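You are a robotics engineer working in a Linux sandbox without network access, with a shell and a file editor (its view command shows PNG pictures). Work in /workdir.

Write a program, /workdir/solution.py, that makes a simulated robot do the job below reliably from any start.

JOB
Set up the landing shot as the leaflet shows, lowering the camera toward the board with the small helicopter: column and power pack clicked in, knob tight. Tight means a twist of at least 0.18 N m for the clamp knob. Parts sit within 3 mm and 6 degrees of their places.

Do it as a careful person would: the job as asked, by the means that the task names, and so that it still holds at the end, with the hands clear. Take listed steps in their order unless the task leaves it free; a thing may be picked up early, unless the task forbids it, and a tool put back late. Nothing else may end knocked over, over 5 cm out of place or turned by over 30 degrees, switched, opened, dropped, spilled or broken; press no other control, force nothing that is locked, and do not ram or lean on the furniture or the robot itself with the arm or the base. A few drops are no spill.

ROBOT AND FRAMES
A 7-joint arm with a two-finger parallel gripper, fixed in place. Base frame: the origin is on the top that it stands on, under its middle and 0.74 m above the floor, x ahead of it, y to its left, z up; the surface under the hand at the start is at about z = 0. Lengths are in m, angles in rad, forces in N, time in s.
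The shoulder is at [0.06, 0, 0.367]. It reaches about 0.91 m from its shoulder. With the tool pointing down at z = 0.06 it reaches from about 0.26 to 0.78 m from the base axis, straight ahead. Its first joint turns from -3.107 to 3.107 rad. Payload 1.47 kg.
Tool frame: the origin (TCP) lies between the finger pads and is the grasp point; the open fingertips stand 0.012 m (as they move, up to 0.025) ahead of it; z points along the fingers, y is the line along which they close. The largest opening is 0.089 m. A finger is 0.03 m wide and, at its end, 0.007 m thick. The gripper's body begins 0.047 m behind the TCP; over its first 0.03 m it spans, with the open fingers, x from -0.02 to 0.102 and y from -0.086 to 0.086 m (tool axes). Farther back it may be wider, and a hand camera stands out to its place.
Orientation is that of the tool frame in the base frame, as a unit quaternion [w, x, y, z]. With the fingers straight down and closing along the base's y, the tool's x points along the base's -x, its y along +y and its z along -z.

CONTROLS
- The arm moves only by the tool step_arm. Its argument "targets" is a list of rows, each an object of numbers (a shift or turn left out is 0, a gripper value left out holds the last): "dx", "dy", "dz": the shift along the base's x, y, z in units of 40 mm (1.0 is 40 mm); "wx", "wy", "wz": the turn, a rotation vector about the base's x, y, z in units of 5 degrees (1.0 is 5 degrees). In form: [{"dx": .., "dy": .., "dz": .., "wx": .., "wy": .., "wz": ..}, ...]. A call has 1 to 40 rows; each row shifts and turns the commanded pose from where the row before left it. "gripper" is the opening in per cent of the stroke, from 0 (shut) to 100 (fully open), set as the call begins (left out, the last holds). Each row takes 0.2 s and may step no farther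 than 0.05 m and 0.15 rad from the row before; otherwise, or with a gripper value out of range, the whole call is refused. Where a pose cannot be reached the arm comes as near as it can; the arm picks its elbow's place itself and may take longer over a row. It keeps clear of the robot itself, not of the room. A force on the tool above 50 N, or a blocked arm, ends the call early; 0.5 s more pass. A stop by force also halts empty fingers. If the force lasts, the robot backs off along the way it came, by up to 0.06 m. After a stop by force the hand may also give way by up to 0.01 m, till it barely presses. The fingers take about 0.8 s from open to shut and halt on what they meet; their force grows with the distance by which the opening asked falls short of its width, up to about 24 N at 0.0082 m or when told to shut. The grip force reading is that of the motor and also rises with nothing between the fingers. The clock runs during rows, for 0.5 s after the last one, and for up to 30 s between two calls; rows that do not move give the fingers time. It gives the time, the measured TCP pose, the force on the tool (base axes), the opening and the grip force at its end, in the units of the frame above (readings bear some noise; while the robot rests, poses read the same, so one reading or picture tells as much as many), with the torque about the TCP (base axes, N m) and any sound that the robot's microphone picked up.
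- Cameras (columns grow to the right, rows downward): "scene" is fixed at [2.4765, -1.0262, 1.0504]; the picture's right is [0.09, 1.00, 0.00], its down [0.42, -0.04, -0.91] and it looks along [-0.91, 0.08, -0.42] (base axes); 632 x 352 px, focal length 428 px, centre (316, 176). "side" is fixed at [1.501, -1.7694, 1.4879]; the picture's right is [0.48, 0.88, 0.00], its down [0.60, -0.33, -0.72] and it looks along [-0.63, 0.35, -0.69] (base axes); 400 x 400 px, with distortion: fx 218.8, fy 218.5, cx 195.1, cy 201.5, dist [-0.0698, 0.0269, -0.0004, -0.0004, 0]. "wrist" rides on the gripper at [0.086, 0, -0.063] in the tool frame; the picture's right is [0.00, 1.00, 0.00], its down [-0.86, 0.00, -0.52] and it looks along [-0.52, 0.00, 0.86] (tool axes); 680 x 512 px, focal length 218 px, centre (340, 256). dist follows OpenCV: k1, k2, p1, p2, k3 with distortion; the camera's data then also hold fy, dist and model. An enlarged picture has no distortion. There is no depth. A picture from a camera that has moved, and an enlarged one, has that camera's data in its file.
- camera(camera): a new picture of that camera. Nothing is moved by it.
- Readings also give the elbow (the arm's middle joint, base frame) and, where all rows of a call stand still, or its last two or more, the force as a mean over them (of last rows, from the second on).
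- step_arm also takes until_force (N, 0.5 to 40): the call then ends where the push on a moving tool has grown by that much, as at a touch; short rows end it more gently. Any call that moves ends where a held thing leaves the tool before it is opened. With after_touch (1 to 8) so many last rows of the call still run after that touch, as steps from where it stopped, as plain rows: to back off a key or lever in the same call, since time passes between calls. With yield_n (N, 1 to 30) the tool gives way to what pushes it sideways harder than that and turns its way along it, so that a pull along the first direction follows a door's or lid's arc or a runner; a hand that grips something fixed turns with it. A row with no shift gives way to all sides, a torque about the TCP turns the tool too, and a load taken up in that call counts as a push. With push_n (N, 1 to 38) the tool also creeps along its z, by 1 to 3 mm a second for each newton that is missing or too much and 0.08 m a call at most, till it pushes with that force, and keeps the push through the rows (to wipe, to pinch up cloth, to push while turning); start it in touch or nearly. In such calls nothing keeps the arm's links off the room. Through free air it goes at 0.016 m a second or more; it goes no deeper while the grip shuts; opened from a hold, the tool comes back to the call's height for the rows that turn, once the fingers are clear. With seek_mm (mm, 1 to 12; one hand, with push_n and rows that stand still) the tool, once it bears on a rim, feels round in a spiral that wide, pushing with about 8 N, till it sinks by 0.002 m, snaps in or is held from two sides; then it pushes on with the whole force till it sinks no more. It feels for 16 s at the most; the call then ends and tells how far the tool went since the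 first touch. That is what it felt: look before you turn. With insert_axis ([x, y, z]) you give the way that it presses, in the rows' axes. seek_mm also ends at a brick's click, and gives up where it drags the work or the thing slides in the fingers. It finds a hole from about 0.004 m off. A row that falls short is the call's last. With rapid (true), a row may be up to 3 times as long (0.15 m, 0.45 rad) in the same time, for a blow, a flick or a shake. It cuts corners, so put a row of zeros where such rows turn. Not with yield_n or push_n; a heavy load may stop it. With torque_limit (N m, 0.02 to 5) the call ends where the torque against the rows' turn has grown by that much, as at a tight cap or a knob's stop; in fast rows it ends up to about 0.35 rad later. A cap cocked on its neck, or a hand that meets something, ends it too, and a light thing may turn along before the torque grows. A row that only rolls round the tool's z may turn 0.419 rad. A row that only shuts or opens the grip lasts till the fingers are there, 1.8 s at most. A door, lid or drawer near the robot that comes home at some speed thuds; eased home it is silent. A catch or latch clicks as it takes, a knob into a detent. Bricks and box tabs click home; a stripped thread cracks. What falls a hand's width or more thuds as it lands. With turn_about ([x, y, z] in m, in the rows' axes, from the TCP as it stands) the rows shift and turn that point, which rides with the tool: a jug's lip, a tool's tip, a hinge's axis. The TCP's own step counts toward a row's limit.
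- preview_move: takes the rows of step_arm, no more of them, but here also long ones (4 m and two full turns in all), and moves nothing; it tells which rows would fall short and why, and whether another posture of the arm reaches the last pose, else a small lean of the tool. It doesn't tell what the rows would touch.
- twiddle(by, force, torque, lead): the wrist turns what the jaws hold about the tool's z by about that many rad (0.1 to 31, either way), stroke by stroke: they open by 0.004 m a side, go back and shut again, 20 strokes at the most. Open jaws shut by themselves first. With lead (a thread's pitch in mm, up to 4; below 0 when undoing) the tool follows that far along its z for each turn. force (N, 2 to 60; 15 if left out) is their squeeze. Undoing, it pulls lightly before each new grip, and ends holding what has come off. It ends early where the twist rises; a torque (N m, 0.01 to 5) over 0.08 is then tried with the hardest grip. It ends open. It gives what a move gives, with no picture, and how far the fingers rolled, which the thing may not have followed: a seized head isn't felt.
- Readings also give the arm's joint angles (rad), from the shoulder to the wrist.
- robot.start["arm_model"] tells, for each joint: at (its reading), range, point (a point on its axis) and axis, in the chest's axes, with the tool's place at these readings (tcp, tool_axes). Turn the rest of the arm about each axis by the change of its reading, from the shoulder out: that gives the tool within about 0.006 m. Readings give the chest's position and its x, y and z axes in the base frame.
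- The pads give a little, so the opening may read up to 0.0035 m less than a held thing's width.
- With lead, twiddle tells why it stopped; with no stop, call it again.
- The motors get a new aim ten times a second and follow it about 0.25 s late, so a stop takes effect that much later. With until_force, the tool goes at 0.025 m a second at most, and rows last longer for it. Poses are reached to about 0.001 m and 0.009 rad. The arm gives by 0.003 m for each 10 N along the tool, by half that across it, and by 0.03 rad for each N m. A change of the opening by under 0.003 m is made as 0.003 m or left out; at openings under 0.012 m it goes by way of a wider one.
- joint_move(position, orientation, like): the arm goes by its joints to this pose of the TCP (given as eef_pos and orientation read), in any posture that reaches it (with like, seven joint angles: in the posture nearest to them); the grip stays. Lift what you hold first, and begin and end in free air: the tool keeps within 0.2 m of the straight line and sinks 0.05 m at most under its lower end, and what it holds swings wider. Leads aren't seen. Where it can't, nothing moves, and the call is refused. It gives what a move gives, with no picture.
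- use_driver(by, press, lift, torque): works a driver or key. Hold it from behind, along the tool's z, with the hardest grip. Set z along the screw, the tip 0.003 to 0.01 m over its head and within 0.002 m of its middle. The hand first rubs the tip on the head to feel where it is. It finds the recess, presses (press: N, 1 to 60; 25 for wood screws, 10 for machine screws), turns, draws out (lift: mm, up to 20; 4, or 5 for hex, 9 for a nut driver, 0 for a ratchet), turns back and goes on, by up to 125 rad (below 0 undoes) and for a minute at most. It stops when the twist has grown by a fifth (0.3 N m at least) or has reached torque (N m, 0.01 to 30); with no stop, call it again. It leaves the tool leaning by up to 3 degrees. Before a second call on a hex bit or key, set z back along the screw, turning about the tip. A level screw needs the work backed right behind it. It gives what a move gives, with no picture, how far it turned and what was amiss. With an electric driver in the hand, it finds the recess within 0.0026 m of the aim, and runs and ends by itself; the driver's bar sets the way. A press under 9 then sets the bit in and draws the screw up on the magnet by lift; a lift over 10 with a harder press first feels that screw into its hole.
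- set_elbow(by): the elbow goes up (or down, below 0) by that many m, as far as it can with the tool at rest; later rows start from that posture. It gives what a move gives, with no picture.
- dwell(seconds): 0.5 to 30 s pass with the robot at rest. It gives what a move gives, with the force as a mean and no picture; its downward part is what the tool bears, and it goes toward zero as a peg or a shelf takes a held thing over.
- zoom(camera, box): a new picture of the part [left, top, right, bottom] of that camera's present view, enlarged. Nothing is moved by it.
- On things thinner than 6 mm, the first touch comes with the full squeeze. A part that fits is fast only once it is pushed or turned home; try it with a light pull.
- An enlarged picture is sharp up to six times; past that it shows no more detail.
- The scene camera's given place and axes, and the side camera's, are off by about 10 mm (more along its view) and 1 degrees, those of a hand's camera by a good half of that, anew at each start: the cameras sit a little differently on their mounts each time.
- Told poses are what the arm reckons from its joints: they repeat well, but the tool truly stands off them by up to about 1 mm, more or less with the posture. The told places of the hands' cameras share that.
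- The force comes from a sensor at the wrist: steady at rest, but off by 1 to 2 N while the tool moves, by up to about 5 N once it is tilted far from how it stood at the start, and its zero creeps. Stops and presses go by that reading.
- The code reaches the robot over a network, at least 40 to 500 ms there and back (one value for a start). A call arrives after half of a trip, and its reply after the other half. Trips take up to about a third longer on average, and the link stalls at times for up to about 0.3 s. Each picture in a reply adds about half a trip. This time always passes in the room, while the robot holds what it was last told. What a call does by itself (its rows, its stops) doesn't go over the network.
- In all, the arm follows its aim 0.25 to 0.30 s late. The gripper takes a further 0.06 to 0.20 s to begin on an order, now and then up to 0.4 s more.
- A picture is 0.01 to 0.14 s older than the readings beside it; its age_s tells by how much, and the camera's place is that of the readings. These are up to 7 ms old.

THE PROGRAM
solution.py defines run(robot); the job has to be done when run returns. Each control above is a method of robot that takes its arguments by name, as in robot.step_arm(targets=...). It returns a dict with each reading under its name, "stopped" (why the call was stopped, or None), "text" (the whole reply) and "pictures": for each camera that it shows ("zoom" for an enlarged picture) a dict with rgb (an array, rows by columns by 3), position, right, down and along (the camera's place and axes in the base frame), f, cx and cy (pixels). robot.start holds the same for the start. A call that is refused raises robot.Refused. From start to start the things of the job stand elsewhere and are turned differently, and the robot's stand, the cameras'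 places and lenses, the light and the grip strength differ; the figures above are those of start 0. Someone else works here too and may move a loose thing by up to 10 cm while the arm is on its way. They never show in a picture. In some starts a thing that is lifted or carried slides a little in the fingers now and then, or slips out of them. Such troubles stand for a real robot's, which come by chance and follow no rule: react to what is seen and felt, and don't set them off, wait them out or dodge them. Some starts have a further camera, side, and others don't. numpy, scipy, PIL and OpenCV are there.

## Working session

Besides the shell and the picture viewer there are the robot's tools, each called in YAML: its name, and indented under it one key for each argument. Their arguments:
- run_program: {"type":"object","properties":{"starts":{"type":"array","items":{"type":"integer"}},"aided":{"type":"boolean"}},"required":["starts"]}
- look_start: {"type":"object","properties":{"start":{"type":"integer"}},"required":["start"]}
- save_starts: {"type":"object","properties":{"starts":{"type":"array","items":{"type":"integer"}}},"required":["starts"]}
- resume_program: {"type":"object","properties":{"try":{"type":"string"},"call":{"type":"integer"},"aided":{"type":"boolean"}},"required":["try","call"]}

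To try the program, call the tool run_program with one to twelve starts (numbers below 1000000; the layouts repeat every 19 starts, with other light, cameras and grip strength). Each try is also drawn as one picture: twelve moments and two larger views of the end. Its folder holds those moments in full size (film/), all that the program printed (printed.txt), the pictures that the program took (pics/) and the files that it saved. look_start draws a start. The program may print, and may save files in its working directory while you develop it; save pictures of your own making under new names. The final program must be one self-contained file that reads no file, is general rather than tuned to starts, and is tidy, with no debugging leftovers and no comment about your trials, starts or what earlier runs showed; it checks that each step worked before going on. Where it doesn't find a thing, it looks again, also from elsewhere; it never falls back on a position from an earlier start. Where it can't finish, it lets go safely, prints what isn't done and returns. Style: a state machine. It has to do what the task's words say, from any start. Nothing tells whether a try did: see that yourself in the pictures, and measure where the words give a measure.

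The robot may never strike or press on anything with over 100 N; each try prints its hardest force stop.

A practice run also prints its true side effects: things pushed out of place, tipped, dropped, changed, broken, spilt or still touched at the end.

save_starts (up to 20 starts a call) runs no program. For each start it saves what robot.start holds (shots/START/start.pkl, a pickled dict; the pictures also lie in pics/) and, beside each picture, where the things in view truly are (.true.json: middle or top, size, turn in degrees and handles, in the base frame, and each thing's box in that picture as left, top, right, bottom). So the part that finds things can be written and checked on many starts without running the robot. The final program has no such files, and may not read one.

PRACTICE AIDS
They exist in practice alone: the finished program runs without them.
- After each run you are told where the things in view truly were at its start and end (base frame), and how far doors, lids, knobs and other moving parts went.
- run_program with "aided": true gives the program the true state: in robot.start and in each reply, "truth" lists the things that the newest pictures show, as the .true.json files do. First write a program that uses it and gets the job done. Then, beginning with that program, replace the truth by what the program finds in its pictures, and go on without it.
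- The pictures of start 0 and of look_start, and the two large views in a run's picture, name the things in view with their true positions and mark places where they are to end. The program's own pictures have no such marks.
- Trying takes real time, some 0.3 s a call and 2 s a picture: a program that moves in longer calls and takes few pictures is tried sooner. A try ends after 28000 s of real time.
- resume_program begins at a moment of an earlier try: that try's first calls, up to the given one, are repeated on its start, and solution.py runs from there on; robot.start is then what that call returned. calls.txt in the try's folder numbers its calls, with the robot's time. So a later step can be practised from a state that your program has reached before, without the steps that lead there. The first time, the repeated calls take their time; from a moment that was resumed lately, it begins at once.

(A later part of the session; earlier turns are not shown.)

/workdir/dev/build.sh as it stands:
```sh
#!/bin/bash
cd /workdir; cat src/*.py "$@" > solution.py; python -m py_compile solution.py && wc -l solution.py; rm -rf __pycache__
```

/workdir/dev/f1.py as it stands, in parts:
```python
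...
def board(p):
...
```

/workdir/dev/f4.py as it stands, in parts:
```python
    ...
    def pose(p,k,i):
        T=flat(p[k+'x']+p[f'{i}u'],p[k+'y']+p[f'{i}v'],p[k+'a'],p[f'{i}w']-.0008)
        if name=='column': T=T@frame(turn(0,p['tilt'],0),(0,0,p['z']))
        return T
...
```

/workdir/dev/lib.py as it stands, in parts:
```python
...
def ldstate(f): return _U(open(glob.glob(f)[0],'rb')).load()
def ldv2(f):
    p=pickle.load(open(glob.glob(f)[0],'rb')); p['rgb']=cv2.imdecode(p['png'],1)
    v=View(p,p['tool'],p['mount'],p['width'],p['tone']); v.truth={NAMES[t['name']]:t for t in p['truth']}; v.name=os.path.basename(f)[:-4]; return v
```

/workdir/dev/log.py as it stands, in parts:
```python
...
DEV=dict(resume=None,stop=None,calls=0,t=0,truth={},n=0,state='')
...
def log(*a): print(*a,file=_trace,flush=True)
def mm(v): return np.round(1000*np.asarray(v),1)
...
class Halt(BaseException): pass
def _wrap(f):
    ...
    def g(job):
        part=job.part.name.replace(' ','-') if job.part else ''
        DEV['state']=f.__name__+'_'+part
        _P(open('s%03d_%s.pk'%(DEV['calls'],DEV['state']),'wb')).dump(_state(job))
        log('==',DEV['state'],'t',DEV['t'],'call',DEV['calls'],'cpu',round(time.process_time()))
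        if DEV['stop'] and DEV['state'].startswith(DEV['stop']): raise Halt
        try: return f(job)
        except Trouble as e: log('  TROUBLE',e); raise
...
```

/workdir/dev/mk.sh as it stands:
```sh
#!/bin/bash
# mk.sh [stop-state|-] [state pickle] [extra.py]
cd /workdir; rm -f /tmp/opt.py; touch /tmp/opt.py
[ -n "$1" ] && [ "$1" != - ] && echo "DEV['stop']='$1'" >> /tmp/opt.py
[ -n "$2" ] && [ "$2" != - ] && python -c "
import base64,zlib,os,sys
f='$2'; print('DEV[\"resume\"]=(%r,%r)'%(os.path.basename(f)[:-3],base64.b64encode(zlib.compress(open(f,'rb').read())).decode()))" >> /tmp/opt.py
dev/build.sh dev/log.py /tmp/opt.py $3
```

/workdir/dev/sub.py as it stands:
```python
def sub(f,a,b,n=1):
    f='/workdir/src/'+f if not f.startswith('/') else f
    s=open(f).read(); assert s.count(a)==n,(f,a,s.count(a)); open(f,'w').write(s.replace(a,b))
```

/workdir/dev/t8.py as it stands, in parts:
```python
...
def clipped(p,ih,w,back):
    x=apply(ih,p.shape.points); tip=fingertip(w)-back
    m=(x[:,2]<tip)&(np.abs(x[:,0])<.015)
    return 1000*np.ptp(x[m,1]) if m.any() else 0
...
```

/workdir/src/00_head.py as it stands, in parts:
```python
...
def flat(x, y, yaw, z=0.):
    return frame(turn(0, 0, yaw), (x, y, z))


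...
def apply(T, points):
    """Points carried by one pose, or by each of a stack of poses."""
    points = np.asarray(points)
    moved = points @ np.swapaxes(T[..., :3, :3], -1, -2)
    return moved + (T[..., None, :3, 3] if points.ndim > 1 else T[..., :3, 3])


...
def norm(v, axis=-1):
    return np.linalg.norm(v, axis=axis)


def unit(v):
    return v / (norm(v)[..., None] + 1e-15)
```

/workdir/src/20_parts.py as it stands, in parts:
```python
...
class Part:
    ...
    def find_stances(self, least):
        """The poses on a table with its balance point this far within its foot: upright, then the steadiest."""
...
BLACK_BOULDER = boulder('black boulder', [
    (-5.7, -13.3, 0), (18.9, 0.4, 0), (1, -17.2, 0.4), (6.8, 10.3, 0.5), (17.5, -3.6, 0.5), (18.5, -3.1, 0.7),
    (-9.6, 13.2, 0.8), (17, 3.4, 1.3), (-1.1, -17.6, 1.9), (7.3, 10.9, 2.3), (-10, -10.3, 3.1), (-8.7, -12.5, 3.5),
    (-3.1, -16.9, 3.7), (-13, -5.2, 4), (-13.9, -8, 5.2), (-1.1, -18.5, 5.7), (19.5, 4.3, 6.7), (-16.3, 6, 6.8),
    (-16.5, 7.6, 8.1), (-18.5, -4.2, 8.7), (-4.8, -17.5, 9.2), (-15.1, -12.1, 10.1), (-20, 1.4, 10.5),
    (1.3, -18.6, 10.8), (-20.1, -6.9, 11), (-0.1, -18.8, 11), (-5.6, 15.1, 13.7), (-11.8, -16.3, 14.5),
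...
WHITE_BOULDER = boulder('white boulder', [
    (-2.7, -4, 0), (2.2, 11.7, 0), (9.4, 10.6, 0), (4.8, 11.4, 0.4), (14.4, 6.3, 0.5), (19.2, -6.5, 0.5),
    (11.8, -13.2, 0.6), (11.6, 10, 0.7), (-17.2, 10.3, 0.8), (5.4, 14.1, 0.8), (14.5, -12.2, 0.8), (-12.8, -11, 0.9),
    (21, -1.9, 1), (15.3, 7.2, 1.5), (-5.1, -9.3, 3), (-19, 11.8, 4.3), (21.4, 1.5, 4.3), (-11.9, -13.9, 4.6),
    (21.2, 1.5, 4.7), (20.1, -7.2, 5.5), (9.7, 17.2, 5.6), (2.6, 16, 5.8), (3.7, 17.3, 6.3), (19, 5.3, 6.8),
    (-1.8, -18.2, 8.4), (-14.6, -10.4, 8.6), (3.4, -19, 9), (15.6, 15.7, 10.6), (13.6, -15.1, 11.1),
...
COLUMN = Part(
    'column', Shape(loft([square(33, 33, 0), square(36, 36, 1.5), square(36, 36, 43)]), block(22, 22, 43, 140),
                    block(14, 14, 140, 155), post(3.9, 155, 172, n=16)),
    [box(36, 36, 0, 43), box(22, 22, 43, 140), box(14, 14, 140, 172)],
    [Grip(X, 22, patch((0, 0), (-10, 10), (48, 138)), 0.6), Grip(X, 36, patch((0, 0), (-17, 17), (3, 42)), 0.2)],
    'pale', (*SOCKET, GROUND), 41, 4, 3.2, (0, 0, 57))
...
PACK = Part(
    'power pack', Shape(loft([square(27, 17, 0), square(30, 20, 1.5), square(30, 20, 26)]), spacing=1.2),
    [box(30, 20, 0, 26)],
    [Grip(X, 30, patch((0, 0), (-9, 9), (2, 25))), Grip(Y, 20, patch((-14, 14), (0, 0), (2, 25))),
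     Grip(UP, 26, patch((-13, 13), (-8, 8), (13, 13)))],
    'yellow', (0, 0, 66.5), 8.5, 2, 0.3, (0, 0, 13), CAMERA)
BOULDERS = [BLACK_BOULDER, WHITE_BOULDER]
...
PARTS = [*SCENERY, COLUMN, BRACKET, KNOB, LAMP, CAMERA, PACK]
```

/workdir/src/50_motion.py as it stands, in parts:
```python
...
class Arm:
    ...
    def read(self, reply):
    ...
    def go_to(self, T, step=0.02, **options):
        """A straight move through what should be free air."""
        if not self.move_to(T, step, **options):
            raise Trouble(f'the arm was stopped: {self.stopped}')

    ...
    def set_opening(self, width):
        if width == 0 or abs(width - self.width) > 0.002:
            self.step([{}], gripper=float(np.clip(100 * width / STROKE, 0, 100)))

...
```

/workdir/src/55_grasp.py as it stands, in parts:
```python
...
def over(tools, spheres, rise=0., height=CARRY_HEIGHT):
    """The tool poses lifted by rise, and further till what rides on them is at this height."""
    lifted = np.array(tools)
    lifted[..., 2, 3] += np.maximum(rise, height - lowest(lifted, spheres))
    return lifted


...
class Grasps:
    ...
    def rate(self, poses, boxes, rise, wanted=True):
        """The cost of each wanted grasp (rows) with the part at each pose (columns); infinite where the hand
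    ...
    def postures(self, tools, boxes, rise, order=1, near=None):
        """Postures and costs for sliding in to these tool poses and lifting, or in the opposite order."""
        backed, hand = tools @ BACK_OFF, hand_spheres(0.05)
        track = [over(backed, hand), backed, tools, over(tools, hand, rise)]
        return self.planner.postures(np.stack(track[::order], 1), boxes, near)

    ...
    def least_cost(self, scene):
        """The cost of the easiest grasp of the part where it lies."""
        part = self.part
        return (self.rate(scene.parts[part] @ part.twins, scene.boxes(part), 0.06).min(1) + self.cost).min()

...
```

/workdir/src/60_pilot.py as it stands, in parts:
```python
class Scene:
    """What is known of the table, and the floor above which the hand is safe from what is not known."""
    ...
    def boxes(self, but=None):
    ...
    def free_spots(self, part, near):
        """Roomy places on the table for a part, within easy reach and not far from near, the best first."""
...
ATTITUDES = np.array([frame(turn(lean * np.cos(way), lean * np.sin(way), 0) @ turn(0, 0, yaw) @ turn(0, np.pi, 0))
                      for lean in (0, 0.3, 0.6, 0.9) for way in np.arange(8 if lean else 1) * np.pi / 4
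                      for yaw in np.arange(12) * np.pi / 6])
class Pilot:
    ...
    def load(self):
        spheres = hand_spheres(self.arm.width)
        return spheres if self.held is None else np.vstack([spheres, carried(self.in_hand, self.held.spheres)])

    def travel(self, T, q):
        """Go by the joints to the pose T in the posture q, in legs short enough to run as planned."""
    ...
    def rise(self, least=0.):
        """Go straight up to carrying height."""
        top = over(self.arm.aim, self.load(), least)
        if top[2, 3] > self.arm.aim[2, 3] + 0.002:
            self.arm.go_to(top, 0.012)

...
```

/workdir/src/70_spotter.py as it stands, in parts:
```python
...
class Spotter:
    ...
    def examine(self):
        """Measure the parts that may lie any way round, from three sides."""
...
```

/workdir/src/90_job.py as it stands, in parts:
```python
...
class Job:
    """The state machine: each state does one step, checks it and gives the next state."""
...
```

```bash
cd /workdir; cat > dev/t11.py <<'EOF'
exec(open('/workdir/dev/t5.py').read())
for p in PARTS:
    if len(sys.argv)>1 and not any(a in p.name for a in sys.argv[1:]): continue
    for k in ([1] if p is COLUMN else [1,3] if p is PACK else [0]):
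        out='%s st%d'%(p.name,k); t=time.time()
        for r in (.78,.81,.84,.87,.90,.93):
            sc=Scene(); n=''
            for yaw in np.arange(12)*np.pi/6+.1:
                T=flat(0,0,yaw)@p.stances[k]; T[:2,3]+=np.array([r,0])-apply(T,p.shape.middle)[:2]; sc.parts={p:T}
                n+='.' if np.isfinite(GR[p].least_cost(sc)) else 'X'
            out+=' %.2f %s'%(r,n)
        print(out,round(time.time()-t),flush=True)
EOF
(python dev/t11.py boulder heli > /tmp/b.txt &) ; python dev/t11.py col bra kno lam cam pow; sleep 20; cat /tmp/b.txt
python - <<'EOF'
import pickle,numpy as np
L=pickle.load(open('/workdir/dev/layouts.pkl','rb'))
R={}
for s in range(19):
    for n,T in L[s]['parts'].items(): R.setdefault(n,[]).append(round(float(np.hypot(*T[:2,3])),2))
for n in R: print(n,sorted(R[n]))
EOF
```

```text
column st1 0.78 ............ 0.81 ...X.....X.. 0.84 ..XX....XX.. 0.87 ..XXX...XX.. 0.90 ..XXX...XXX. 0.93 ..XXXX.XXXX. 6
bracket st0 0.78 ............ 0.81 ............ 0.84 ............ 0.87 X.....X..... 0.90 XX...XX..... 0.93 XX...XXX...X 9
knob st0 0.78 ............ 0.81 ............ 0.84 ............ 0.87 ............ 0.90 ............ 0.93 XXXXXXXXXXXX 24
lamp st0 0.78 ............ 0.81 ............ 0.84 ............ 0.87 ............ 0.90 ............ 0.93 XXXXXXXXXXXX 29
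camera st0 0.78 ............ 0.81 ............ 0.84 ............ 0.87 ............ 0.90 ............ 0.93 .X..X..X..X. 7
power pack st1 0.78 ............ 0.81 ............ 0.84 ............ 0.87 ............ 0.90 .X..X..X..X. 0.93 XXXXXXXXXXXX 7
power pack st3 0.78 ............ 0.81 ............ 0.84 ............ 0.87 ............ 0.90 ............ 0.93 XXXXXXXXXXXX 8
black boulder st0 0.78 ............ 0.81 ............ 0.84 ............ 0.87 ............ 0.90 ............ 0.93 XXXXXXXXXXXX 35
white boulder st0 0.78 ............ 0.81 ............ 0.84 ............ 0.87 ......X..... 0.90 X.....X..... 0.93 XXXXXXXXXXXX 20
helicopter st0 0.78 ............ 0.81 ...X.....X.. 0.84 ..XX....XX.. 0.87 ..XXX...XXX. 0.90 ..XXX...XXX. 0.93 .XXXXX.XXXXX 4
black boulder [0.27, 0.27, 0.28, 0.28, 0.29, 0.3, 0.3, 0.31, 0.31, 0.31, 0.32, 0.33, 0.33, 0.38, 0.65, 0.66, 0.67, 0.69, 0.71]
white boulder [0.15, 0.17, 0.19, 0.2, 0.2, 0.2, 0.21, 0.21, 0.23, 0.25, 0.26, 0.27, 0.27, 0.28, 0.62, 0.68, 0.76, 0.78, 0.79]
small helicopter [0.27, 0.28, 0.3, 0.31, 0.31, 0.31, 0.34, 0.36, 0.37, 0.4, 0.43, 0.47, 0.47, 0.52, 0.65, 0.7, 0.71, 0.77, 0.83]
camera bracket [0.35, 0.37, 0.38, 0.42, 0.49, 0.51, 0.69, 0.73, 0.73, 0.74, 0.77, 0.77, 0.78, 0.78, 0.82, 0.84, 0.84, 0.87, 0.89]
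ring lamp [0.22, 0.3, 0.34, 0.34, 0.41, 0.48, 0.49, 0.61, 0.65, 0.66, 0.7, 0.71, 0.72, 0.74, 0.76, 0.78, 0.78, 0.86, 0.88]
descent camera [0.31, 0.32, 0.32, 0.34, 0.46, 0.55, 0.6, 0.64, 0.64, 0.66, 0.71, 0.77, 0.8, 0.82, 0.82, 0.82, 0.85, 0.89, 0.9]
column [0.29, 0.33, 0.35, 0.36, 0.36, 0.36, 0.37, 0.4, 0.45, 0.46, 0.47, 0.48, 0.48, 0.51, 0.54, 0.57, 0.7, 0.7, 0.86]
clamp knob [0.23, 0.24, 0.3, 0.32, 0.37, 0.44, 0.47, 0.49, 0.57, 0.63, 0.63, 0.64, 0.65, 0.65, 0.66, 0.68, 0.73, 0.78]
power pack [0.27, 0.27, 0.35, 0.44, 0.49, 0.49, 0.5, 0.51, 0.51, 0.63, 0.7, 0.72, 0.73, 0.76, 0.77, 0.78, 0.81, 0.84]
```

```bash
cd /workdir; cat > /tmp/a.py <<'EOF'
exec(open('/workdir/dev/lib.py').read())
p=WHITE_BOULDER
ups=np.array([s[2,:3] for s in p.stances])
for f in sorted(glob.glob('/workdir/runs/032_start109/s*white*.pk')):
    s=ldstate(f); n=os.path.basename(f)
    if 'approach' in n:
        u=s['scene']['parts'][p][2,:3]; g=s['job']['stage']
        print(n[:5],'lies',u.round(2),'st',(ups@u).argmax(),round((ups@u).max(),3),'| stage',None if g is None else (g[2,:3].round(2),(ups@g[2,:3]).argmax(),round((ups@g[2,:3]).max(),3)),'w',round(s['job']['width'],4))
v=p.shape.v-p.balance
for k,s in enumerate(p.stances):
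    pts=v@s[:3,:3].T; foot=ConvexHull(pts[pts[:,2]<pts[:,2].min()+.0004,:2],qhull_options='QJ'); print(k,s[2,:3].round(2),'margin',round(-1000*foot.equations[:,2].max(),1),'h',round(-1000*pts[:,2].min(),1))
EOF
python /tmp/a.py
```

```text
s060_ lies [ 0. -0.  1.] st 0 1.0 | stage None w 0.0441
s091_ lies [ 0.66  0.55 -0.52] st 8 0.99 | stage (array([0.97, 0.24, 0.03]), np.int64(5), np.float64(1.0)) w 0.0346
s117_ lies [ 0.64  0.58 -0.5 ] st 8 0.99 | stage (array([ 0.43,  0.79, -0.45]), np.int64(3), np.float64(1.0)) w 0.0388
s142_ lies [ 0.63  0.58 -0.52] st 8 0.992 | stage (array([0.97, 0.24, 0.03]), np.int64(5), np.float64(1.0)) w 0.0346
s168_ lies [ 0.66  0.55 -0.52] st 8 0.99 | stage (array([0.97, 0.24, 0.03]), np.int64(5), np.float64(1.0)) w 0.0346
s194_ lies [ 0.65  0.54 -0.53] st 8 0.992 | stage (array([ 0.43,  0.79, -0.45]), np.int64(3), np.float64(1.0)) w 0.0388
s219_ lies [ 0.66  0.55 -0.5 ] st 8 0.988 | stage (array([ 0.98, -0.14,  0.13]), np.int64(5), np.float64(0.921)) w 0.0346
s248_ lies [ 0.65  0.58 -0.49] st 8 0.988 | stage (array([ 0.98, -0.1 , -0.17]), np.int64(5), np.float64(0.921)) w 0.0346
s274_ lies [ 0.65  0.56 -0.52] st 8 0.992 | stage (array([0.97, 0.24, 0.03]), np.int64(5), np.float64(1.0)) w 0.0346
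s300_ lies [ 0.66  0.55 -0.51] st 8 0.99 | stage (array([ 0.43,  0.79, -0.45]), np.int64(3), np.float64(1.0)) w 0.0388
s326_ lies [ 0.66  0.54 -0.52] st 8 0.991 | stage (array([ 0.98, -0.14,  0.13]), np.int64(5), np.float64(0.921)) w 0.0346
s353_ lies [ 0.65  0.58 -0.49] st 8 0.987 | stage (array([ 0.16,  0.68, -0.72]), np.int64(3), np.float64(0.921)) w 0.0346
0 [0. 0. 1.] margin 0.0 h 13.0
1 [-0.94 -0.08 -0.32] margin 7.9 h 16.5
2 [-0.04 -0.95 -0.31] margin 4.9 h 14.6
3 [ 0.43  0.79 -0.45] margin 3.2 h 13.8
4 [ 0.14 -0.84  0.53] margin 2.2 h 17.2
5 [0.97 0.24 0.03] margin 1.7 h 17.9
6 [-0.61 -0.57  0.55] margin 1.6 h 18.9
7 [-0.36  0.78 -0.51] margin 1.6 h 16.0
8 [ 0.57  0.54 -0.62] margin 1.5 h 14.0
9 [0.08 0.77 0.63] margin 1.5 h 17.6
```

```bash
cd /workdir; cat > /tmp/a.py <<'EOF'
exec(open('/workdir/dev/lib.py').read())
for p in BOULDERS:
    V=p.shape.v; h=ConvexHull(V); c=V.mean(0); t=V[h.simplices]-c; vol=np.abs(np.linalg.det(t))/6
    cen=c+(t.sum(1)/4*vol[:,None]).sum(0)/vol.sum(); print(p.name,'centroid',1000*cen,'vol',vol.sum()*1e6)
    for bal in (p.balance,cen):
        v=V-bal; p.balance=bal; out=[]
        for k,s in enumerate(p.find_stances(0.0005)):
            pts=v@s[:3,:3].T; foot=ConvexHull(pts[pts[:,2]<pts[:,2].min()+.0004,:2],qhull_options='QJ'); out.append('%s m%.1f h%.1f'%(s[2,:3].round(2),-1000*foot.equations[:,2].max(),-1000*pts[:,2].min()))
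        print('; '.join(out))
    for run in sorted(glob.glob('/workdir/runs/0[23]*')):
        last=None; stage=None
        for f in sorted(glob.glob(run+'/s*_pick_%s*.pk'%p.name[:5])):
            try: s=ldstate(f)
            except Exception: continue
            u=s['scene']['parts'][p][2,:3]; g=s['job']['stage']
            if u[2]<.98 or stage is not None and stage[2]<.999: print('  ',os.path.basename(run),os.path.basename(f)[:4],'from',None if stage is None else stage.round(2),'lies',u.round(2))
            stage=None if g is None else g[2,:3]
EOF
python /tmp/a.py; grep -n "def lump" -A14 src/10_shapes.py
```

```text
black boulder centroid [ 1.1497 -0.0716 13.8824] vol 22.97778116666667
48:def lump(points, core=None):
49-    """The convex hull of points, or with a core the solid round it that has them all for corners."""
50-    points = np.reshape(points, (-1, 3))
51-    hull = ConvexHull(points if core is None else unit(points - core))
52-    faces = [list(f if np.cross(*(hull.points[f[1:]] - hull.points[f[0]])) @ n[:3] > 0 else f[::-1])
53-             for f, n in zip(hull.simplices, hull.equations)]
54-    return points, faces
55-
56-
57-def turned(solid, *w, to=(0, 0, 0)):
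58-    return apply(frame(turn(*w), to), solid[0]), solid[1]
59-
60-
61-class Shape:
62-    """A mesh, given in mm, with sample points along the edges that can show in a picture."""Traceback (most recent call last):
  File "/tmp/a.py", line 8, in <module>
    pts=v@s[:3,:3].T; foot=ConvexHull(pts[pts[:,2]<pts[:,2].min()+.0004,:2],qhull_options='QJ'); out.append('%s m%.1f h%.1f'%(s[2,:3].round(2),-1000*foot.equations[:,2].max(),-1000*pts[:,2].min()))
                           ~~~~~~~~~~^^^^^^^^^^^^^^^^^^^^^^^^^^^^^^^^^^^^^^^^^^^^^^^^^^^^^^^^^^
  File "scipy/spatial/_qhull.pyx", line 2492, in scipy.spatial._qhull.ConvexHull.__init__
  File "scipy/spatial/_qhull.pyx", line 356, in scipy.spatial._qhull._Qhull.__init__
scipy.spatial._qhull.QhullError: QH6214 qhull input error: not enough points(2) to construct initial simplex (need 3)

While executing:  | qhull i QJ
Options selected for Qhull 2020.2.r 2020/08/31:
  run-id 61519217  incidence  _maxoutside  0
```

```bash
cd /workdir; sed -i 's/for k,s in enumerate(p.find_stances(0.0005)):/for k,s in enumerate(p.find_stances(0.0005)[1:]):/' /tmp/a.py; python /tmp/a.py
```

```text
black boulder centroid [ 1.1497 -0.0716 13.8824] vol 22.97778116666667
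[ 0.27  0.25 -0.93] m12.9 h12.3; [-0.63  0.77  0.13] m5.8 h15.3; [-0.15 -0.95  0.27] m4.0 h13.8; [ 0.63 -0.78 -0.01] m3.2 h16.5; [0.52 0.78 0.36] m2.5 h19.1; [-0.98  0.18 -0.  ] m2.2 h17.8; [0.15 0.99 0.03] m1.9 h19.3; [-0.53 -0.79  0.29] m0.9 h14.8
[ 0.27  0.25 -0.93] m13.2 h11.3; [-0.63  0.77  0.13] m5.7 h14.9; [-0.15 -0.95  0.27] m3.7 h14.5; [0.52 0.78 0.36] m3.1 h19.1; [ 0.63 -0.78 -0.01] m2.4 h17.0; [-0.98  0.18 -0.  ] m1.8 h17.6; [-0.53 -0.79  0.29] m1.4 h15.4; [0.15 0.99 0.03] m1.3 h18.8
white boulder centroid [ 0.6725  1.082  12.6674] vol 23.897358166666663
[-0.94 -0.08 -0.32] m7.9 h16.5; [-0.04 -0.95 -0.31] m4.9 h14.6; [ 0.43  0.79 -0.45] m3.2 h13.8; [ 0.14 -0.84  0.53] m2.2 h17.2; [0.97 0.24 0.03] m1.7 h17.9; [-0.61 -0.57  0.55] m1.6 h18.9; [-0.36  0.78 -0.51] m1.6 h16.0; [ 0.57  0.54 -0.62] m1.5 h14.0; [0.08 0.77 0.63] m1.5 h17.6; [-0.39  0.9   0.22] m1.3 h19.3; [-0.87 -0.45  0.2 ] m1.1 h20.0; [-0.78  0.63 -0.01] m1.0 h19.6; [-0.15 -0.28 -0.95] m1.0 h15.4
[-0.94 -0.06 -0.32] m8.2 h16.9; [-0.04 -0.95 -0.31] m5.5 h14.1; [ 0.43  0.79 -0.45] m2.8 h14.3; [ 0.14 -0.84  0.53] m2.2 h16.5; [0.97 0.24 0.03] m2.0 h17.7; [ 0.57  0.54 -0.62] m2.0 h14.4; [-0.39  0.9   0.22] m1.7 h19.8; [-0.36  0.78 -0.51] m1.5 h16.7; [-0.78  0.63 -0.01] m1.4 h20.2; [-0.61 -0.57  0.55] m1.0 h18.6; [0.08 0.77 0.63] m0.9 h17.8; [-0.18 -0.34 -0.92] m0.8 h15.6; [-0.87 -0.45  0.2 ] m0.5 h20.0
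   028_start10 s082 from None lies [-0.94 -0.09 -0.32]
   030_start14 s093 from None lies [-0.37  0.71 -0.6 ]
   030_start14 s123 from [0.06 0.96 0.28] lies [ 0.63  0.57 -0.54]
   030_start14 s149 from [0.06 0.96 0.28] lies [ 0.65  0.55 -0.52]
   030_start14 s175 from [0.06 0.96 0.28] lies [ 0.66  0.56 -0.49]
   030_start14 s201 from [0.06 0.96 0.28] lies [-0.14  0.98 -0.15]
   030_start14 s229 from [0.08 0.77 0.63] lies [ 0. -0.  1.]
   032_start109 s095 from None lies [ 0.66  0.55 -0.51]
   032_start109 s121 from [0.97 0.24 0.03] lies [ 0.65  0.57 -0.51]
   032_start109 s146 from [ 0.43  0.79 -0.45] lies [ 0.63  0.58 -0.52]
   032_start109 s172 from [0.97 0.24 0.03] lies [ 0.66  0.55 -0.51]
   032_start109 s198 from [0.97 0.24 0.03] lies [ 0.65  0.54 -0.53]
   032_start109 s223 from [ 0.43  0.79 -0.45] lies [ 0.66  0.55 -0.5 ]
   032_start109 s252 from [ 0.98 -0.14  0.13] lies [ 0.65  0.58 -0.49]
   032_start109 s278 from [ 0.98 -0.1  -0.17] lies [ 0.65  0.56 -0.52]
   032_start109 s305 from [0.97 0.24 0.03] lies [ 0.66  0.55 -0.51]
   032_start109 s330 from [ 0.43  0.79 -0.45] lies [ 0.66  0.55 -0.51]
   032_start109 s357 from [ 0.98 -0.14  0.13] lies [ 0.65  0.58 -0.49]
```

```bash
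cd /workdir; cat > dev/x_drop.py <<'EOF'


RNG=np.random.default_rng(); COUNT=collections.Counter()
def _next(self): return next((p for p in BOULDERS[::-1] if COUNT[p]<9),None)
def choose(self):
    scene=self.scene; self.grasp=None
    self.spotter.examine(); self.part=part=_next(self)
    for p in BOULDERS:
        if p in scene.parts and COUNT[p]: log('  REST',p.name,COUNT[p],np.round(scene.parts[p][2,:3],3).tolist(),mm(apply(scene.parts[p],p.shape.middle)),DEV['truth'][p]['centre'],DEV['truth'][p]['tilt'])
    if part is None: raise Halt
    if part not in scene.parts: return self.survey
    g=self.grasps[part]; c=g.rate(scene.parts[part]@part.twins,scene.boxes(part),0.06)[:,0]+g.cost
    self.grasp=int(c.argmin()); self.stage=None; self.width=g.widths[self.grasp]
    if np.isinf(c.min()): COUNT[part]=99; log('  NO GRASP'); return self.choose
    return self.approach
def carry(self):
    pilot,part,scene,arm=self.pilot,self.part,self.scene,self.arm
    spot=scene.free_spots(part,scene.board[:3,3])[0]
    tools=ATTITUDES[RNG.permutation(len(ATTITUDES))[:40]].copy(); tools=tools[tools[:,2,2]>-.9]; tools[:,:3,3]=spot
    tools=over(tools,pilot.load(),0,0.05); q,c=pilot.planner.postures(np.stack([over(tools,pilot.load(),0.04),tools],1),scene.boxes(),arm.q)
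    k=(c+RNG.uniform(0,1,len(c))).argmin(); pilot.travel(over(tools[k],pilot.load(),0.04),q[k]); arm.go_to(tools[k])
    scene.lost_at[part]=apply(arm.pose@pilot.in_hand,part.balance); pilot.held=None; arm.set_opening(0.08); pilot.rise(0.04); COUNT[part]+=1
    return self.survey
Job.next_part=_next; Job.choose=_wrap(choose); Job.carry=_wrap(carry)
EOF
dev/mk.sh - - dev/x_drop.py
```

```text
2068 solution.py
```

run_program:
  starts: [1,7]
  aided: true

```text
start 1: the program ran to its end; ended at 1044 s after 452 calls; force stops 0; side effects: ls white on the floor; picture: runs/033_start1/film.png
truly, at the start (base frame, m): black boulder middle [0.238, 0.651, 0.015], turned -82.0 degrees; white boulder middle [0.068, 0.678, 0.015], turned -50.0 degrees; small helicopter middle [0.314, 0.625, 0.035], turned 100.0 degrees; camera bracket middle [0.365, 0.145, 0.009], turned -6.0 degrees; ring lamp middle [0.271, 0.205, 0.017], turned -102.0 degrees; descent camera middle [0.089, 0.302, 0.038], turned -51.0 degrees; column middle [0.098, 0.536, 0.015], turned 54.0 degrees; power pack middle [0.477, 0.21, 0.01], turned -63.0 degrees; camera rig leaflet middle [0.542, 0.511, 0.133], turned -97.0 degrees
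truly, at the end (base frame, m): black boulder middle [0.238, 0.651, 0.015], turned -82.0 degrees; white boulder middle [-0.423, 0.625, -0.73], turned -88.0 degrees; small helicopter middle [0.314, 0.625, 0.035], turned 100.0 degrees; camera bracket middle [0.365, 0.145, 0.009], turned -6.0 degrees; ring lamp middle [0.271, 0.205, 0.017], turned -102.0 degrees; descent camera middle [0.089, 0.302, 0.038], turned -51.0 degrees; column middle [0.098, 0.536, 0.015], turned 54.0 degrees
The white boulder does not show.
The white boulder does not show.
The white boulder does not show.
The white boulder does not show.
Not done: black boulder, white boulder, helicopter, column, bracket, knob, lamp, camera, power pack
end t 1043.7 calls 447 cpu 519 troubles 0

start 7: the program ran to its end; ended at 1311 s after 524 calls; force stops 0; side effects: ls black on the floor; picture: runs/033_start7/film.png
truly, at the start (base frame, m): black boulder middle [0.254, 0.114, 0.015], turned 44.0 degrees; white boulder middle [0.105, 0.245, 0.015], turned 46.0 degrees; small helicopter middle [0.135, 0.408, 0.035], turned 104.0 degrees; camera bracket middle [0.7, 0.375, 0.009], turned -103.0 degrees; ring lamp middle [0.641, 0.173, 0.017], turned -87.0 degrees; descent camera middle [0.772, 0.276, 0.038], turned 111.0 degrees; column middle [0.328, 0.422, 0.015], turned 9.0 degrees; clamp knob middle [0.553, 0.147, 0.009], turned 93.0 degrees; power pack middle [0.785, 0.043, 0.01], turned -94.0 degrees; camera rig leaflet middle [0.47, 0.564, 0.133], turned 0.0 degrees
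truly, at the end (base frame, m): black boulder middle [0.572, -0.325, -0.725], turned 124.0 degrees; white boulder middle [0.484, 0.125, 0.01], turned 41.0 degrees; small helicopter middle [0.135, 0.408, 0.035], turned 104.0 degrees; camera bracket middle [0.7, 0.375, 0.009], turned -103.0 degrees; ring lamp middle [0.641, 0.173, 0.017], turned -87.0 degrees; descent camera middle [0.772, 0.276, 0.038], turned 111.0 degrees; column middle [0.328, 0.422, 0.015], turned 9.0 degrees; clamp knob middle [0.571, 0.163, 0.009], turned 119.0 degrees; power pack middle [0.785, 0.043, 0.01], turned -94.0 degrees
The black boulder does not show.
The black boulder does not show.
The black boulder does not show.
The black boulder does not show.
Not done: black boulder, white boulder, helicopter, column, bracket, knob, lamp, camera, power pack
end t 1304.8 calls 524 cpu 686 troubles 0
```

```bash
cd /workdir; for s in 1 7; do grep -E "REST|TROUBLE|NO GRASP" runs/033_start$s/trace.txt | uniq | cut -c1-150 | awk '!a[$0]++'; grep -E "gripper': 89|gripper': 90" runs/033_start$s/trace.txt | cut -c1-120; done
```

```text
  REST white boulder 1 [0.0, 0.0, 1.0] [455.   -0.8  15.8] [0.454, -0.001, 0.015] 0
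  REST white boulder 2 [0.0, -0.0, 1.0] [484.2  -4.4  15.6] [0.483, -0.005, 0.015] 0
  REST white boulder 3 [-0.037, -0.952, -0.304] [386.6 -29.8  15.2] [0.386, -0.03, 0.014] 108
   #51 step_arm 1 [0 0 0] {'gripper': 90.09} -> [474.9  24.7  84.1] F [-0.5 -2.6 -2.3] T [180. -90.  70.] w 80.4 
   #75 step_arm 1 [0 0 0] {'gripper': 90.09} -> [475.3  24.5  84.1] F [-0.  -1.4 -0.5] T [170. -70. 110.] w 80.4 
   #100 step_arm 1 [0 0 0] {'gripper': 90.09} -> [475.   24.8  99.2] F [-0.2 -2.7 -0.7] T [ 280. -130.  290.] w 80.4 
   #126 step_arm 1 [0 0 0] {'gripper': 90.09} -> [-75.3 475.2  83.7] F [-0.7 -1.9 -2.7] T [160.  50. -70.] w 80.4 heard:
  REST white boulder 1 [-0.038, -0.951, -0.307] [561.7  64.7  15.7] [0.561, 0.064, 0.014] 108
  REST white boulder 2 [-0.944, -0.098, -0.316] [527.6 155.8  16.6] [0.528, 0.156, 0.016] 109
  REST white boulder 3 [-0.174, 0.97, -0.17] [520.1 135.4  14.5] [0.519, 0.136, 0.014] 102
  REST white boulder 4 [-0.033, -0.951, -0.306] [529.3 121.7  14.8] [0.529, 0.122, 0.014] 108
  REST white boulder 5 [-0.034, -0.95, -0.31] [475.1 -30.6  14.4] [0.475, -0.031, 0.014] 108
  REST white boulder 6 [0.659, 0.547, -0.517] [437.4 145.    9.9] [0.437, 0.146, 0.01] 120
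  REST white boulder 7 [-0.043, -0.95, -0.308] [493.7 -21.5  15.4] [0.493, -0.022, 0.014] 108
  REST white boulder 8 [-0.028, -0.95, -0.312] [453.4  60.4  15.1] [0.453, 0.06, 0.014] 108
  REST white boulder 9 [0.675, 0.548, -0.494] [484.7 125.7  11.5] [0.484, 0.125, 0.01] 120
   #51 step_arm 1 [0 0 0] {'gripper': 90.09} -> [475.1  49.9  85.4] F [ 0.  -0.1  0.1] T [-30.  10.  40.] w 80.0 
   #77 step_arm 1 [0 0 0] {'gripper': 90.09} -> [474.8  49.7  86.4] F [ 0.  -0.1  0.1] T [-50.  10.  30.] w 80.4 
   #103 step_arm 1 [0 0 0] {'gripper': 90.09} -> [475.3  75.4  92.4] F [ 0.1 -0.3  0.3] T [-40.  20.  40.] w 80.0 
   #128 step_arm 1 [0 0 0] {'gripper': 90.09} -> [475.3  75.3  85.5] F [-0.1  0.3 -0.5] T [-40. -20. -20.] w 80.4 
   #152 step_arm 1 [0 0 0] {'gripper': 90.09} -> [475.   75.   86.3] F [ 0.1  0.7 -0.7] T [-110.   20.    0.] w 80.0 
   #179 step_arm 1 [0 0 0] {'gripper': 90.09} -> [475.2  75.6  84.3] F [ 0.2 -0.3  0.2] T [-80.  40.  60.] w 80.0 
   #204 step_arm 1 [0 0 0] {'gripper': 90.09} -> [475.4  75.2  84.3] F [ 0.   0.5 -0.2] T [-60.  20.  30.] w 80.0 
   #229 step_arm 1 [0 0 0] {'gripper': 90.09} -> [474.9  74.9  86.2] F [ 0.   0.3 -0.3] T [-40.  30.  20.] w 80.0 
   #254 step_arm 1 [0 0 0] {'gripper': 90.09} -> [474.5  75.2  86.3] F [ 0.3 -0.2  0.3] T [-50.  30.  40.] w 80.0 
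   #278 step_arm 1 [0 0 0] {'gripper': 90.09} -> [474.8 -25.5  84.6] F [ 0.2 -0.2  0.1] T [ 0. 10. 30.] w 80.0 heard: th
```

```bash
cd /workdir; for f in runs/02[6-9]*/trace.txt runs/03[0-2]*/trace.txt; do awk -v f=$(basename $(dirname $f)) '/^==/{st=$2} /left the tool/ && /#/{print f, st, prev; print "      ", substr($0,1,110); want=1} /locate/ && want && $0 !~ / 0\.[0-2][0-9]* /{print "      ", substr($0,1,100); want=0} /#/{prev=substr($0,1,60)}' $f; done | grep -v "^ *locate" ; cat > /tmp/a.py <<'EOF'
exec(open('/workdir/dev/lib.py').read())
import re
for f in sorted(glob.glob('/workdir/runs/02[6-9]*/trace.txt')+glob.glob('/workdir/runs/03[0-2]*/trace.txt')):
    L=open(f).read().split('\n'); run=os.path.dirname(f)
    for i,l in enumerate(L):
        if l.startswith('==') : st=l.split()[1]
        if 'TROUBLE' in l and 'left the tool' in l:
            part=next(p for p in PARTS if p.name.replace(' ','-')==st.split('_')[-1])
            for m in L[i:]:
                mm=re.match(r'  locate (v\d+\S+) ',m)
                if mm:
                    v=ldv2(f'{run}/{mm[1]}.pkl'); t=v.truth[part]; print(os.path.basename(run),st,t['centre'],t['tilt']); break
EOF
python /tmp/a.py
```

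```text
028_start10 carry_white-boulder    #74 swing [621.7  50.1 156.6] [0.64, 0.51, -0.68, 2.23, -
          #74 joint_move 0 [0 0 0]  -> [621.7  50.1 156.6] F [-0.5  0.2  0.1] T [-10. -40. -10.] w 0.0 heard: thud | 
028_start4 pick_column    #156 step_arm 1 [0 0 0] {'gripper': 0.0} -> [194.1 278.7 
          #157 step_arm 8 [ 0.   0.  86.9]  -> [194.1 278.8  75.3] F [-1.5  0.3 -0.3] T [ -30. -110.   90.] w 0.0 sto
028_start4 pick_column    #173 step_arm 1 [0 0 0] {'gripper': 0.0} -> [194.9 279.1 
          #174 step_arm 8 [ 0.   0.  86.7]  -> [195.1 278.6 116.4] F [-1.7  0.2 -0.4] T [ -30. -110.   60.] w 0.0 sto
029_start10 pick_helicopter    #120 step_arm 1 [0 0 0] {'gripper': 0.0} -> [165.9 318.4 
          #121 step_arm 8 [ 0.   0.  87.5]  -> [166.  318.1 136.1] F [ 0.1  0.1 -0.5] T [-20.  40.   0.] w 0.0 stoppe
029_start10 pick_camera    #324 step_arm 1 [0 0 0] {'gripper': 0.0} -> [886.5 -10.  
          #325 step_arm 8 [ 0.  0. 87.]  -> [886.8  -9.9 135.2] F [ 0.5 -0.3  0. ] T [ 30.  40. -20.] w 0.0 stops so 
029_start11 pick_helicopter    #105 step_arm 1 [0 0 0] {'gripper': 0.0} -> [ 512.2 -514.
          #106 step_arm 8 [ 0.   0.  86.5]  -> [ 512.5 -514.9  131.8] F [-0.2 -0.1 -0.2] T [ 30. -30. -10.] w 0.0 sto
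030_start14 carry_white-boulder    #78 swing [389.  196.9 184.2] [0.44, 0.33, -0.35, 2.26, -
          #78 joint_move 0 [0 0 0]  -> [389.  196.9 184.2] F [-0.1  0.5  1.7] T [-210.   20.  -10.] w 0.0 stopped: th
030_start15 pick_helicopter    #129 step_arm 1 [0 0 0] {'gripper': 0.0} -> [248.6 175.9 
          #130 step_arm 8 [ 0.   0.  86.8]  -> [248.7 175.6 136.2] F [0.3 0.3 0.4] T [-50.  50.  20.] w 0.0 stopped i
030_start15 pick_camera    #307 step_arm 1 [0 0 0] {'gripper': 0.0} -> [615.9 190.8 
          #308 step_arm 8 [ 0.   0.  86.5]  -> [615.3 190.6 135.9] F [-0.4 -0.5  0. ] T [ 60. -50.  20.] w 4.8 stoppe
030_start16 carry_power-pack    #339 swing [298.7 378.1 120.4] [1.02, 0.45, -0.01, 2.06, 
          #339 joint_move 0 [0 0 0]  -> [298.7 378.1 120.4] F [ 0.   0.2 -0.1] T [-10. -20.   0.] w 0.0 heard: thud |
030_start17 carry_white-boulder    #84 swing [594.  322.9 345.5] [0.74, 0.33, -0.51, 2.05, -
          #84 joint_move 0 [0 0 0]  -> [594.  322.9 345.5] F [ 0.6 -3.4  0.1] T [190.  40. 220.] w 0.3 heard: thud | 
032_start102 pick_column    #127 step_arm 1 [0 0 0] {'gripper': 0.0} -> [306.2 418.3 
          #128 step_arm 8 [ 0.   0.  85.7]  -> [306.2 418.2  96.3] F [ 0.1 -0.4  0.4] T [ 30.  20. -10.] w 0.0 stoppe
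032_start104 carry_column    #131 swing [392.7 350.9 206.9] [0.42, 0.26, 0.19, 2.14, 0
          #131 joint_move 0 [0 0 0]  -> [392.7 350.9 206.9] F [-0.1 -0.1  0.1] T [ 10.   0. -30.] w 0.0 heard: thud |
032_start105 pick_camera    #279 step_arm 1 [0 0 0] {'gripper': 0.0} -> [885.4  -9.4 
          #280 step_arm 8 [ 0.   0.  86.5]  -> [885.1  -9.9 129.9] F [-0.7 -0.2  1.5] T [130.  90.  80.] w 0.0 stoppe
032_start109 carry_white-boulder    #79 swing [433.2  15.6 125.2] [0.6, 0.44, -0.8, 2.29, -2.
          #79 joint_move 0 [0 0 0]  -> [433.2  15.6 125.2] F [ 0.2 -0.5  0.2] T [100.  40.   0.] w 0.0 stopped: the h
028_start10 carry_white-boulder [0.589, 0.007, 0.016] 109
028_start4 pick_column [0.199, 0.279, 0.015] 94
028_start4 pick_column [0.202, 0.28, 0.015] 94
029_start10 pick_helicopter [0.142, 0.318, 0.035] 0
029_start10 pick_camera [0.894, -0.003, 0.038] 0
029_start11 pick_helicopter [0.516, -0.519, 0.035] 0
030_start14 carry_white-boulder [0.515, 0.279, 0.032] 125
030_start15 pick_helicopter [0.217, 0.184, 0.035] 0
030_start15 pick_camera [0.643, 0.248, 0.022] 90
030_start16 carry_power-pack [0.265, 0.424, 0.01] 90
030_start17 carry_white-boulder [0.914, 0.538, 0.015] 0
032_start102 pick_column [0.326, 0.427, 0.015] 94
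032_start104 carry_column [0.37, 0.228, 0.015] 94
032_start105 pick_camera [0.904, -0.002, 0.038] 0
032_start109 carry_white-boulder [0.598, 0.025, 0.01] 120
```

```bash
cd /workdir; python - <<'EOF'
exec(open('dev/sub.py').read())
f='/workdir/dev/x_drop.py'
sub(f,"for p in BOULDERS[::-1] if COUNT[p]<9","for p in BOULDERS[:1] if COUNT[p]<13")
sub(f,"spot=scene.free_spots(part,scene.board[:3,3])[0]","spot=max(scene.free_spots(part,scene.board[:3,3]),key=lambda s:norm(scene.spots[~scene.is_table]-s).min())")
sub(f,"0,0.05); q,c","0,0.012); q,c")
sub(f,"tools[:,2,2]>-.9]","tools[:,2,2]>-.7]")
sub(f,"[:40]","[:80]")
EOF
dev/mk.sh - - dev/x_drop.py
```

```text
2068 solution.py
```

run_program:
  starts: [8,14]
  aided: true

```text
start 8: the program ran to its end; ended at 941 s after 388 calls; force stops 0; side effects: none; picture: runs/034_start8/film.png
truly, at the start (base frame, m): black boulder middle [0.272, 0.155, 0.015], turned -3.0 degrees; white boulder middle [0.263, 0.004, 0.015], turned 47.0 degrees; small helicopter middle [0.335, 0.331, 0.035], turned -64.0 degrees; camera bracket middle [0.829, 0.256, 0.009], turned 74.0 degrees; ring lamp middle [0.731, 0.091, 0.017], turned 44.0 degrees; descent camera middle [0.846, 0.08, 0.038], turned 76.0 degrees; column middle [0.414, 0.075, 0.015], turned -178.0 degrees; clamp knob middle [0.632, 0.038, 0.009], turned -179.0 degrees; power pack middle [0.72, 0.213, 0.01], turned 89.0 degrees
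truly, at the end (base frame, m): black boulder middle [0.135, 0.467, 0.01], turned 1.0 degrees; white boulder middle [0.263, 0.004, 0.015], turned 47.0 degrees; small helicopter middle [0.335, 0.331, 0.035], turned -64.0 degrees; camera bracket middle [0.829, 0.256, 0.009], turned 74.0 degrees; ring lamp middle [0.731, 0.091, 0.017], turned 44.0 degrees; descent camera middle [0.846, 0.08, 0.038], turned 76.0 degrees; column middle [0.414, 0.075, 0.015], turned -178.0 degrees; clamp knob middle [0.632, 0.038, 0.009], turned -179.0 degrees; power pack middle [0.72, 0.213, 0.01], turned 89.0 degrees; camera rig leaflet middle [0.52, 0.513, 0.133], turned 0.0 degrees
halted
end t 940.1 calls 388 cpu 394 troubles 0

start 14: the program ran to its end; ended at 846 s after 387 calls; force stops 0; side effects: none; picture: runs/034_start14/film.png
truly, at the start (base frame, m): black boulder middle [0.241, 0.182, 0.015], turned 38.0 degrees; white boulder middle [0.169, 0.117, 0.015], turned 81.0 degrees; small helicopter middle [0.198, 0.31, 0.035], turned -42.0 degrees; camera bracket middle [0.557, 0.086, 0.009], turned 76.0 degrees; ring lamp middle [0.725, 0.279, 0.017], turned -54.0 degrees; descent camera middle [0.765, 0.071, 0.038], turned -111.0 degrees; column middle [0.302, 0.004, 0.015], turned -100.0 degrees; clamp knob middle [0.652, 0.202, 0.009], turned -153.0 degrees; power pack middle [0.417, 0.072, 0.01], turned 112.0 degrees; camera rig leaflet middle [0.542, 0.46, 0.133], turned 0.0 degrees
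truly, at the end (base frame, m): black boulder middle [0.16, 0.492, 0.015], turned 178.0 degrees; small helicopter middle [0.217, 0.301, 0.035], turned -36.0 degrees; camera bracket middle [0.557, 0.086, 0.009], turned 76.0 degrees; ring lamp middle [0.725, 0.279, 0.017], turned -54.0 degrees; descent camera middle [0.765, 0.071, 0.038], turned -111.0 degrees; column middle [0.302, 0.004, 0.015], turned -100.0 degrees; camera rig leaflet middle [0.542, 0.46, 0.133], turned 0.0 degrees
halted
end t 845.5 calls 387 cpu 377 troubles 0
```

```bash
cd /workdir; for s in 8 14; do grep -E "REST|TROUBLE|NO GRASP" runs/034_start$s/trace.txt | uniq | cut -c1-150 | awk '!a[$0]++'; done
```

```text
  REST black boulder 1 [-0.0, -0.0, 1.0] [462.7 -63.6  16. ] [0.463, -0.062, 0.015] 0
  REST black boulder 2 [-0.0, 0.0, 1.0] [ 91.1 492.8  15.4] [0.091, 0.494, 0.015] 0
  REST black boulder 3 [-0.0, -0.0, 1.0] [ 81.  497.3  15.7] [0.082, 0.498, 0.015] 0
  REST black boulder 4 [-0.161, -0.954, 0.252] [161.7 457.1  16.5] [0.161, 0.458, 0.014] 77
  REST black boulder 5 [-0.768, 0.64, -0.026] [100.6 434.5  17.8] [0.1, 0.435, 0.016] 89
  REST black boulder 6 [-0.0, -0.0, 1.0] [105.7 477.5  15.5] [0.105, 0.478, 0.015] 0
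  REST black boulder 7 [-0.0, -0.0, 1.0] [ 68.  471.1  15.7] [0.067, 0.471, 0.015] 0
  REST black boulder 8 [0.638, -0.77, -0.006] [167.8 474.1  18.6] [0.168, 0.474, 0.016] 92
  REST black boulder 9 [0.268, 0.251, -0.93] [105.8 468.9  10. ] [0.105, 0.47, 0.01] 158
  REST black boulder 10 [0.281, 0.258, -0.925] [139.8 483.2  11.8] [0.139, 0.483, 0.01] 158
  REST black boulder 11 [0.285, 0.248, -0.926] [127.2 488.4  11.8] [0.127, 0.488, 0.01] 158
  REST black boulder 12 [0.282, 0.251, -0.926] [ 64.5 476.9  11.1] [0.065, 0.477, 0.01] 158
  REST black boulder 13 [0.279, 0.258, -0.925] [135.5 467.3  10.5] [0.135, 0.467, 0.01] 158
  REST black boulder 1 [-0.0, 0.0, 1.0] [448.1 -71.4  15.6] [0.448, -0.071, 0.015] 0
  REST black boulder 2 [0.0, -0.0, 1.0] [472.3 -17.2  15. ] [0.472, -0.017, 0.015] 0
  REST black boulder 3 [-0.0, 0.0, 1.0] [-23.3 456.6  15.2] [-0.024, 0.456, 0.015] 0
  REST black boulder 4 [0.0, 0.0, 1.0] [120.8 479.1  15.5] [0.12, 0.479, 0.015] 0
  REST black boulder 5 [-0.753, 0.657, 0.019] [118.3 520.6  15.5] [0.117, 0.521, 0.016] 89
  REST black boulder 6 [-0.211, -0.956, 0.202] [ 55.3 464.2  15.7] [0.054, 0.464, 0.014] 77
  REST black boulder 7 [-0.206, -0.963, 0.175] [131.4 459.8  15.9] [0.13, 0.46, 0.014] 77
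  REST black boulder 8 [-0.0, 0.0, 1.0] [152.9 503.   15.2] [0.151, 0.503, 0.015] 0
  REST black boulder 9 [-0.166, -0.952, 0.256] [ 30.4 478.3  14.9] [0.03, 0.478, 0.014] 77
  REST black boulder 10 [0.27, 0.252, -0.929] [107.  469.7  10.2] [0.105, 0.471, 0.01] 158
  REST black boulder 11 [-0.174, -0.952, 0.253] [191.6 459.9  14.9] [0.191, 0.461, 0.014] 77
  REST black boulder 12 [-0.155, -0.954, 0.257] [148.  485.8  14.4] [0.147, 0.486, 0.014] 77
  REST black boulder 13 [-0.0, -0.0, 1.0] [161.4 491.8  15.4] [0.16, 0.492, 0.015] 0
```

```bash
cd /workdir; cat > dev/clip.py <<'EOF'
exec(open('/workdir/dev/lib.py').read())
import textwrap,re
F={WHITE_BOULDER:[((0.655,0.555,-0.503),10),((-0.165,0.965,-0.205),14),((-0.036,-0.951,-0.308),14),((-0.942,-0.09,-0.322),16)],
   BLACK_BOULDER:[((0.275,0.253,-0.928),10),((-0.17,-0.958,0.228),14),((-0.76,0.65,0.018),16),((0.638,-0.77,-0.03),16)]}
out={}
for p in BOULDERS:
    V=1000*p.shape.v.copy()
    for up,z in F[p]:
        up=unit(np.array(up)); d=-((V-(0,0,15))@up)-z
        print(p.name,up.round(2),np.sort(d)[::-1][:9].round(1))
        m=d>0.2; V[m]+=(d[m]-0.2)[:,None]*up
    V[:,2]=np.maximum(V[:,2],0); V=V.round(1); out[p.name]=V
    p.shape.v=V/1000
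    h=ConvexHull(V); c=V.mean(0); t=V[h.simplices]-c; vol=np.abs(np.linalg.det(t))/6
    cen=c+(t.sum(1)/4*vol[:,None]).sum(0)/vol.sum(); print('centroid',cen); p.balance=cen/1000; v=V/1000-p.balance
    for s in p.find_stances(0.001)[1:]:
        pts=v@s[:3,:3].T; foot=ConvexHull(pts[pts[:,2]<pts[:,2].min()+.0004,:2],qhull_options='QJ'); print('  %s m%.1f h%.1f'%(s[2,:3].round(2),-1000*foot.equations[:,2].max(),-1000*pts[:,2].min()))
pickle.dump(out,open('/workdir/dev/clipped.pkl','wb'))
EOF
python dev/clip.py
```

```text
black boulder [ 0.27  0.25 -0.93] [ 0.1  0.  -0.  -0.  -0.2 -0.2 -0.3 -0.3 -0.4]
black boulder [-0.17 -0.96  0.23] [ 1.6  0.8  0.7  0.6  0.3  0.3  0.  -0.2 -0.8]
black boulder [-0.76  0.65  0.02] [ 1.8  0.6  0.3  0.3 -0.1 -0.5 -0.9 -1.6 -1.6]
black boulder [ 0.64 -0.77 -0.03] [ 0.3  0.2 -0.2 -0.2 -0.5 -0.6 -0.8 -1.2 -1.8]
centroid [ 0.9758 -0.2335 13.8282]
  [ 0.27  0.25 -0.93] m13.4 h11.3
  [-0.17 -0.96  0.23] m5.0 h14.0
  [-0.63  0.77  0.13] m4.1 h14.8
  [0.52 0.78 0.36] m3.2 h18.9
  [ 0.62 -0.79 -0.01] m2.4 h16.9
  [0.15 0.99 0.03] m1.4 h18.6
white boulder [ 0.66  0.56 -0.51] [3.4 2.9 2.2 1.3 0.7 0.6 0.6 0.4 0.4]
white boulder [-0.16  0.96 -0.2 ] [ 3.7  2.   1.9 -0.  -0.6 -1.5 -2.3 -2.5 -2.7]
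white boulder [-0.04 -0.95 -0.31] [ 0.5  0.5  0.4  0.3  0.3  0.1  0.1 -0.1 -0.2]
white boulder [-0.94 -0.09 -0.32] [ 1.   0.9  0.8  0.8  0.8  0.7  0.6  0.4 -0.3]
centroid [ 0.914   1.4886 12.4157]
  [-0.95 -0.08 -0.31] m8.3 h16.2
  [ 0.66  0.55 -0.51] m6.3 h13.1
  [-0.04 -0.95 -0.31] m5.5 h13.5
  [-0.17 -0.29 -0.94] m4.7 h15.6
  [-0.16  0.96 -0.2 ] m3.0 h16.1
  [ 0.14 -0.84  0.53] m2.2 h16.1
  [0.08 0.8  0.6 ] m1.2 h17.9
```

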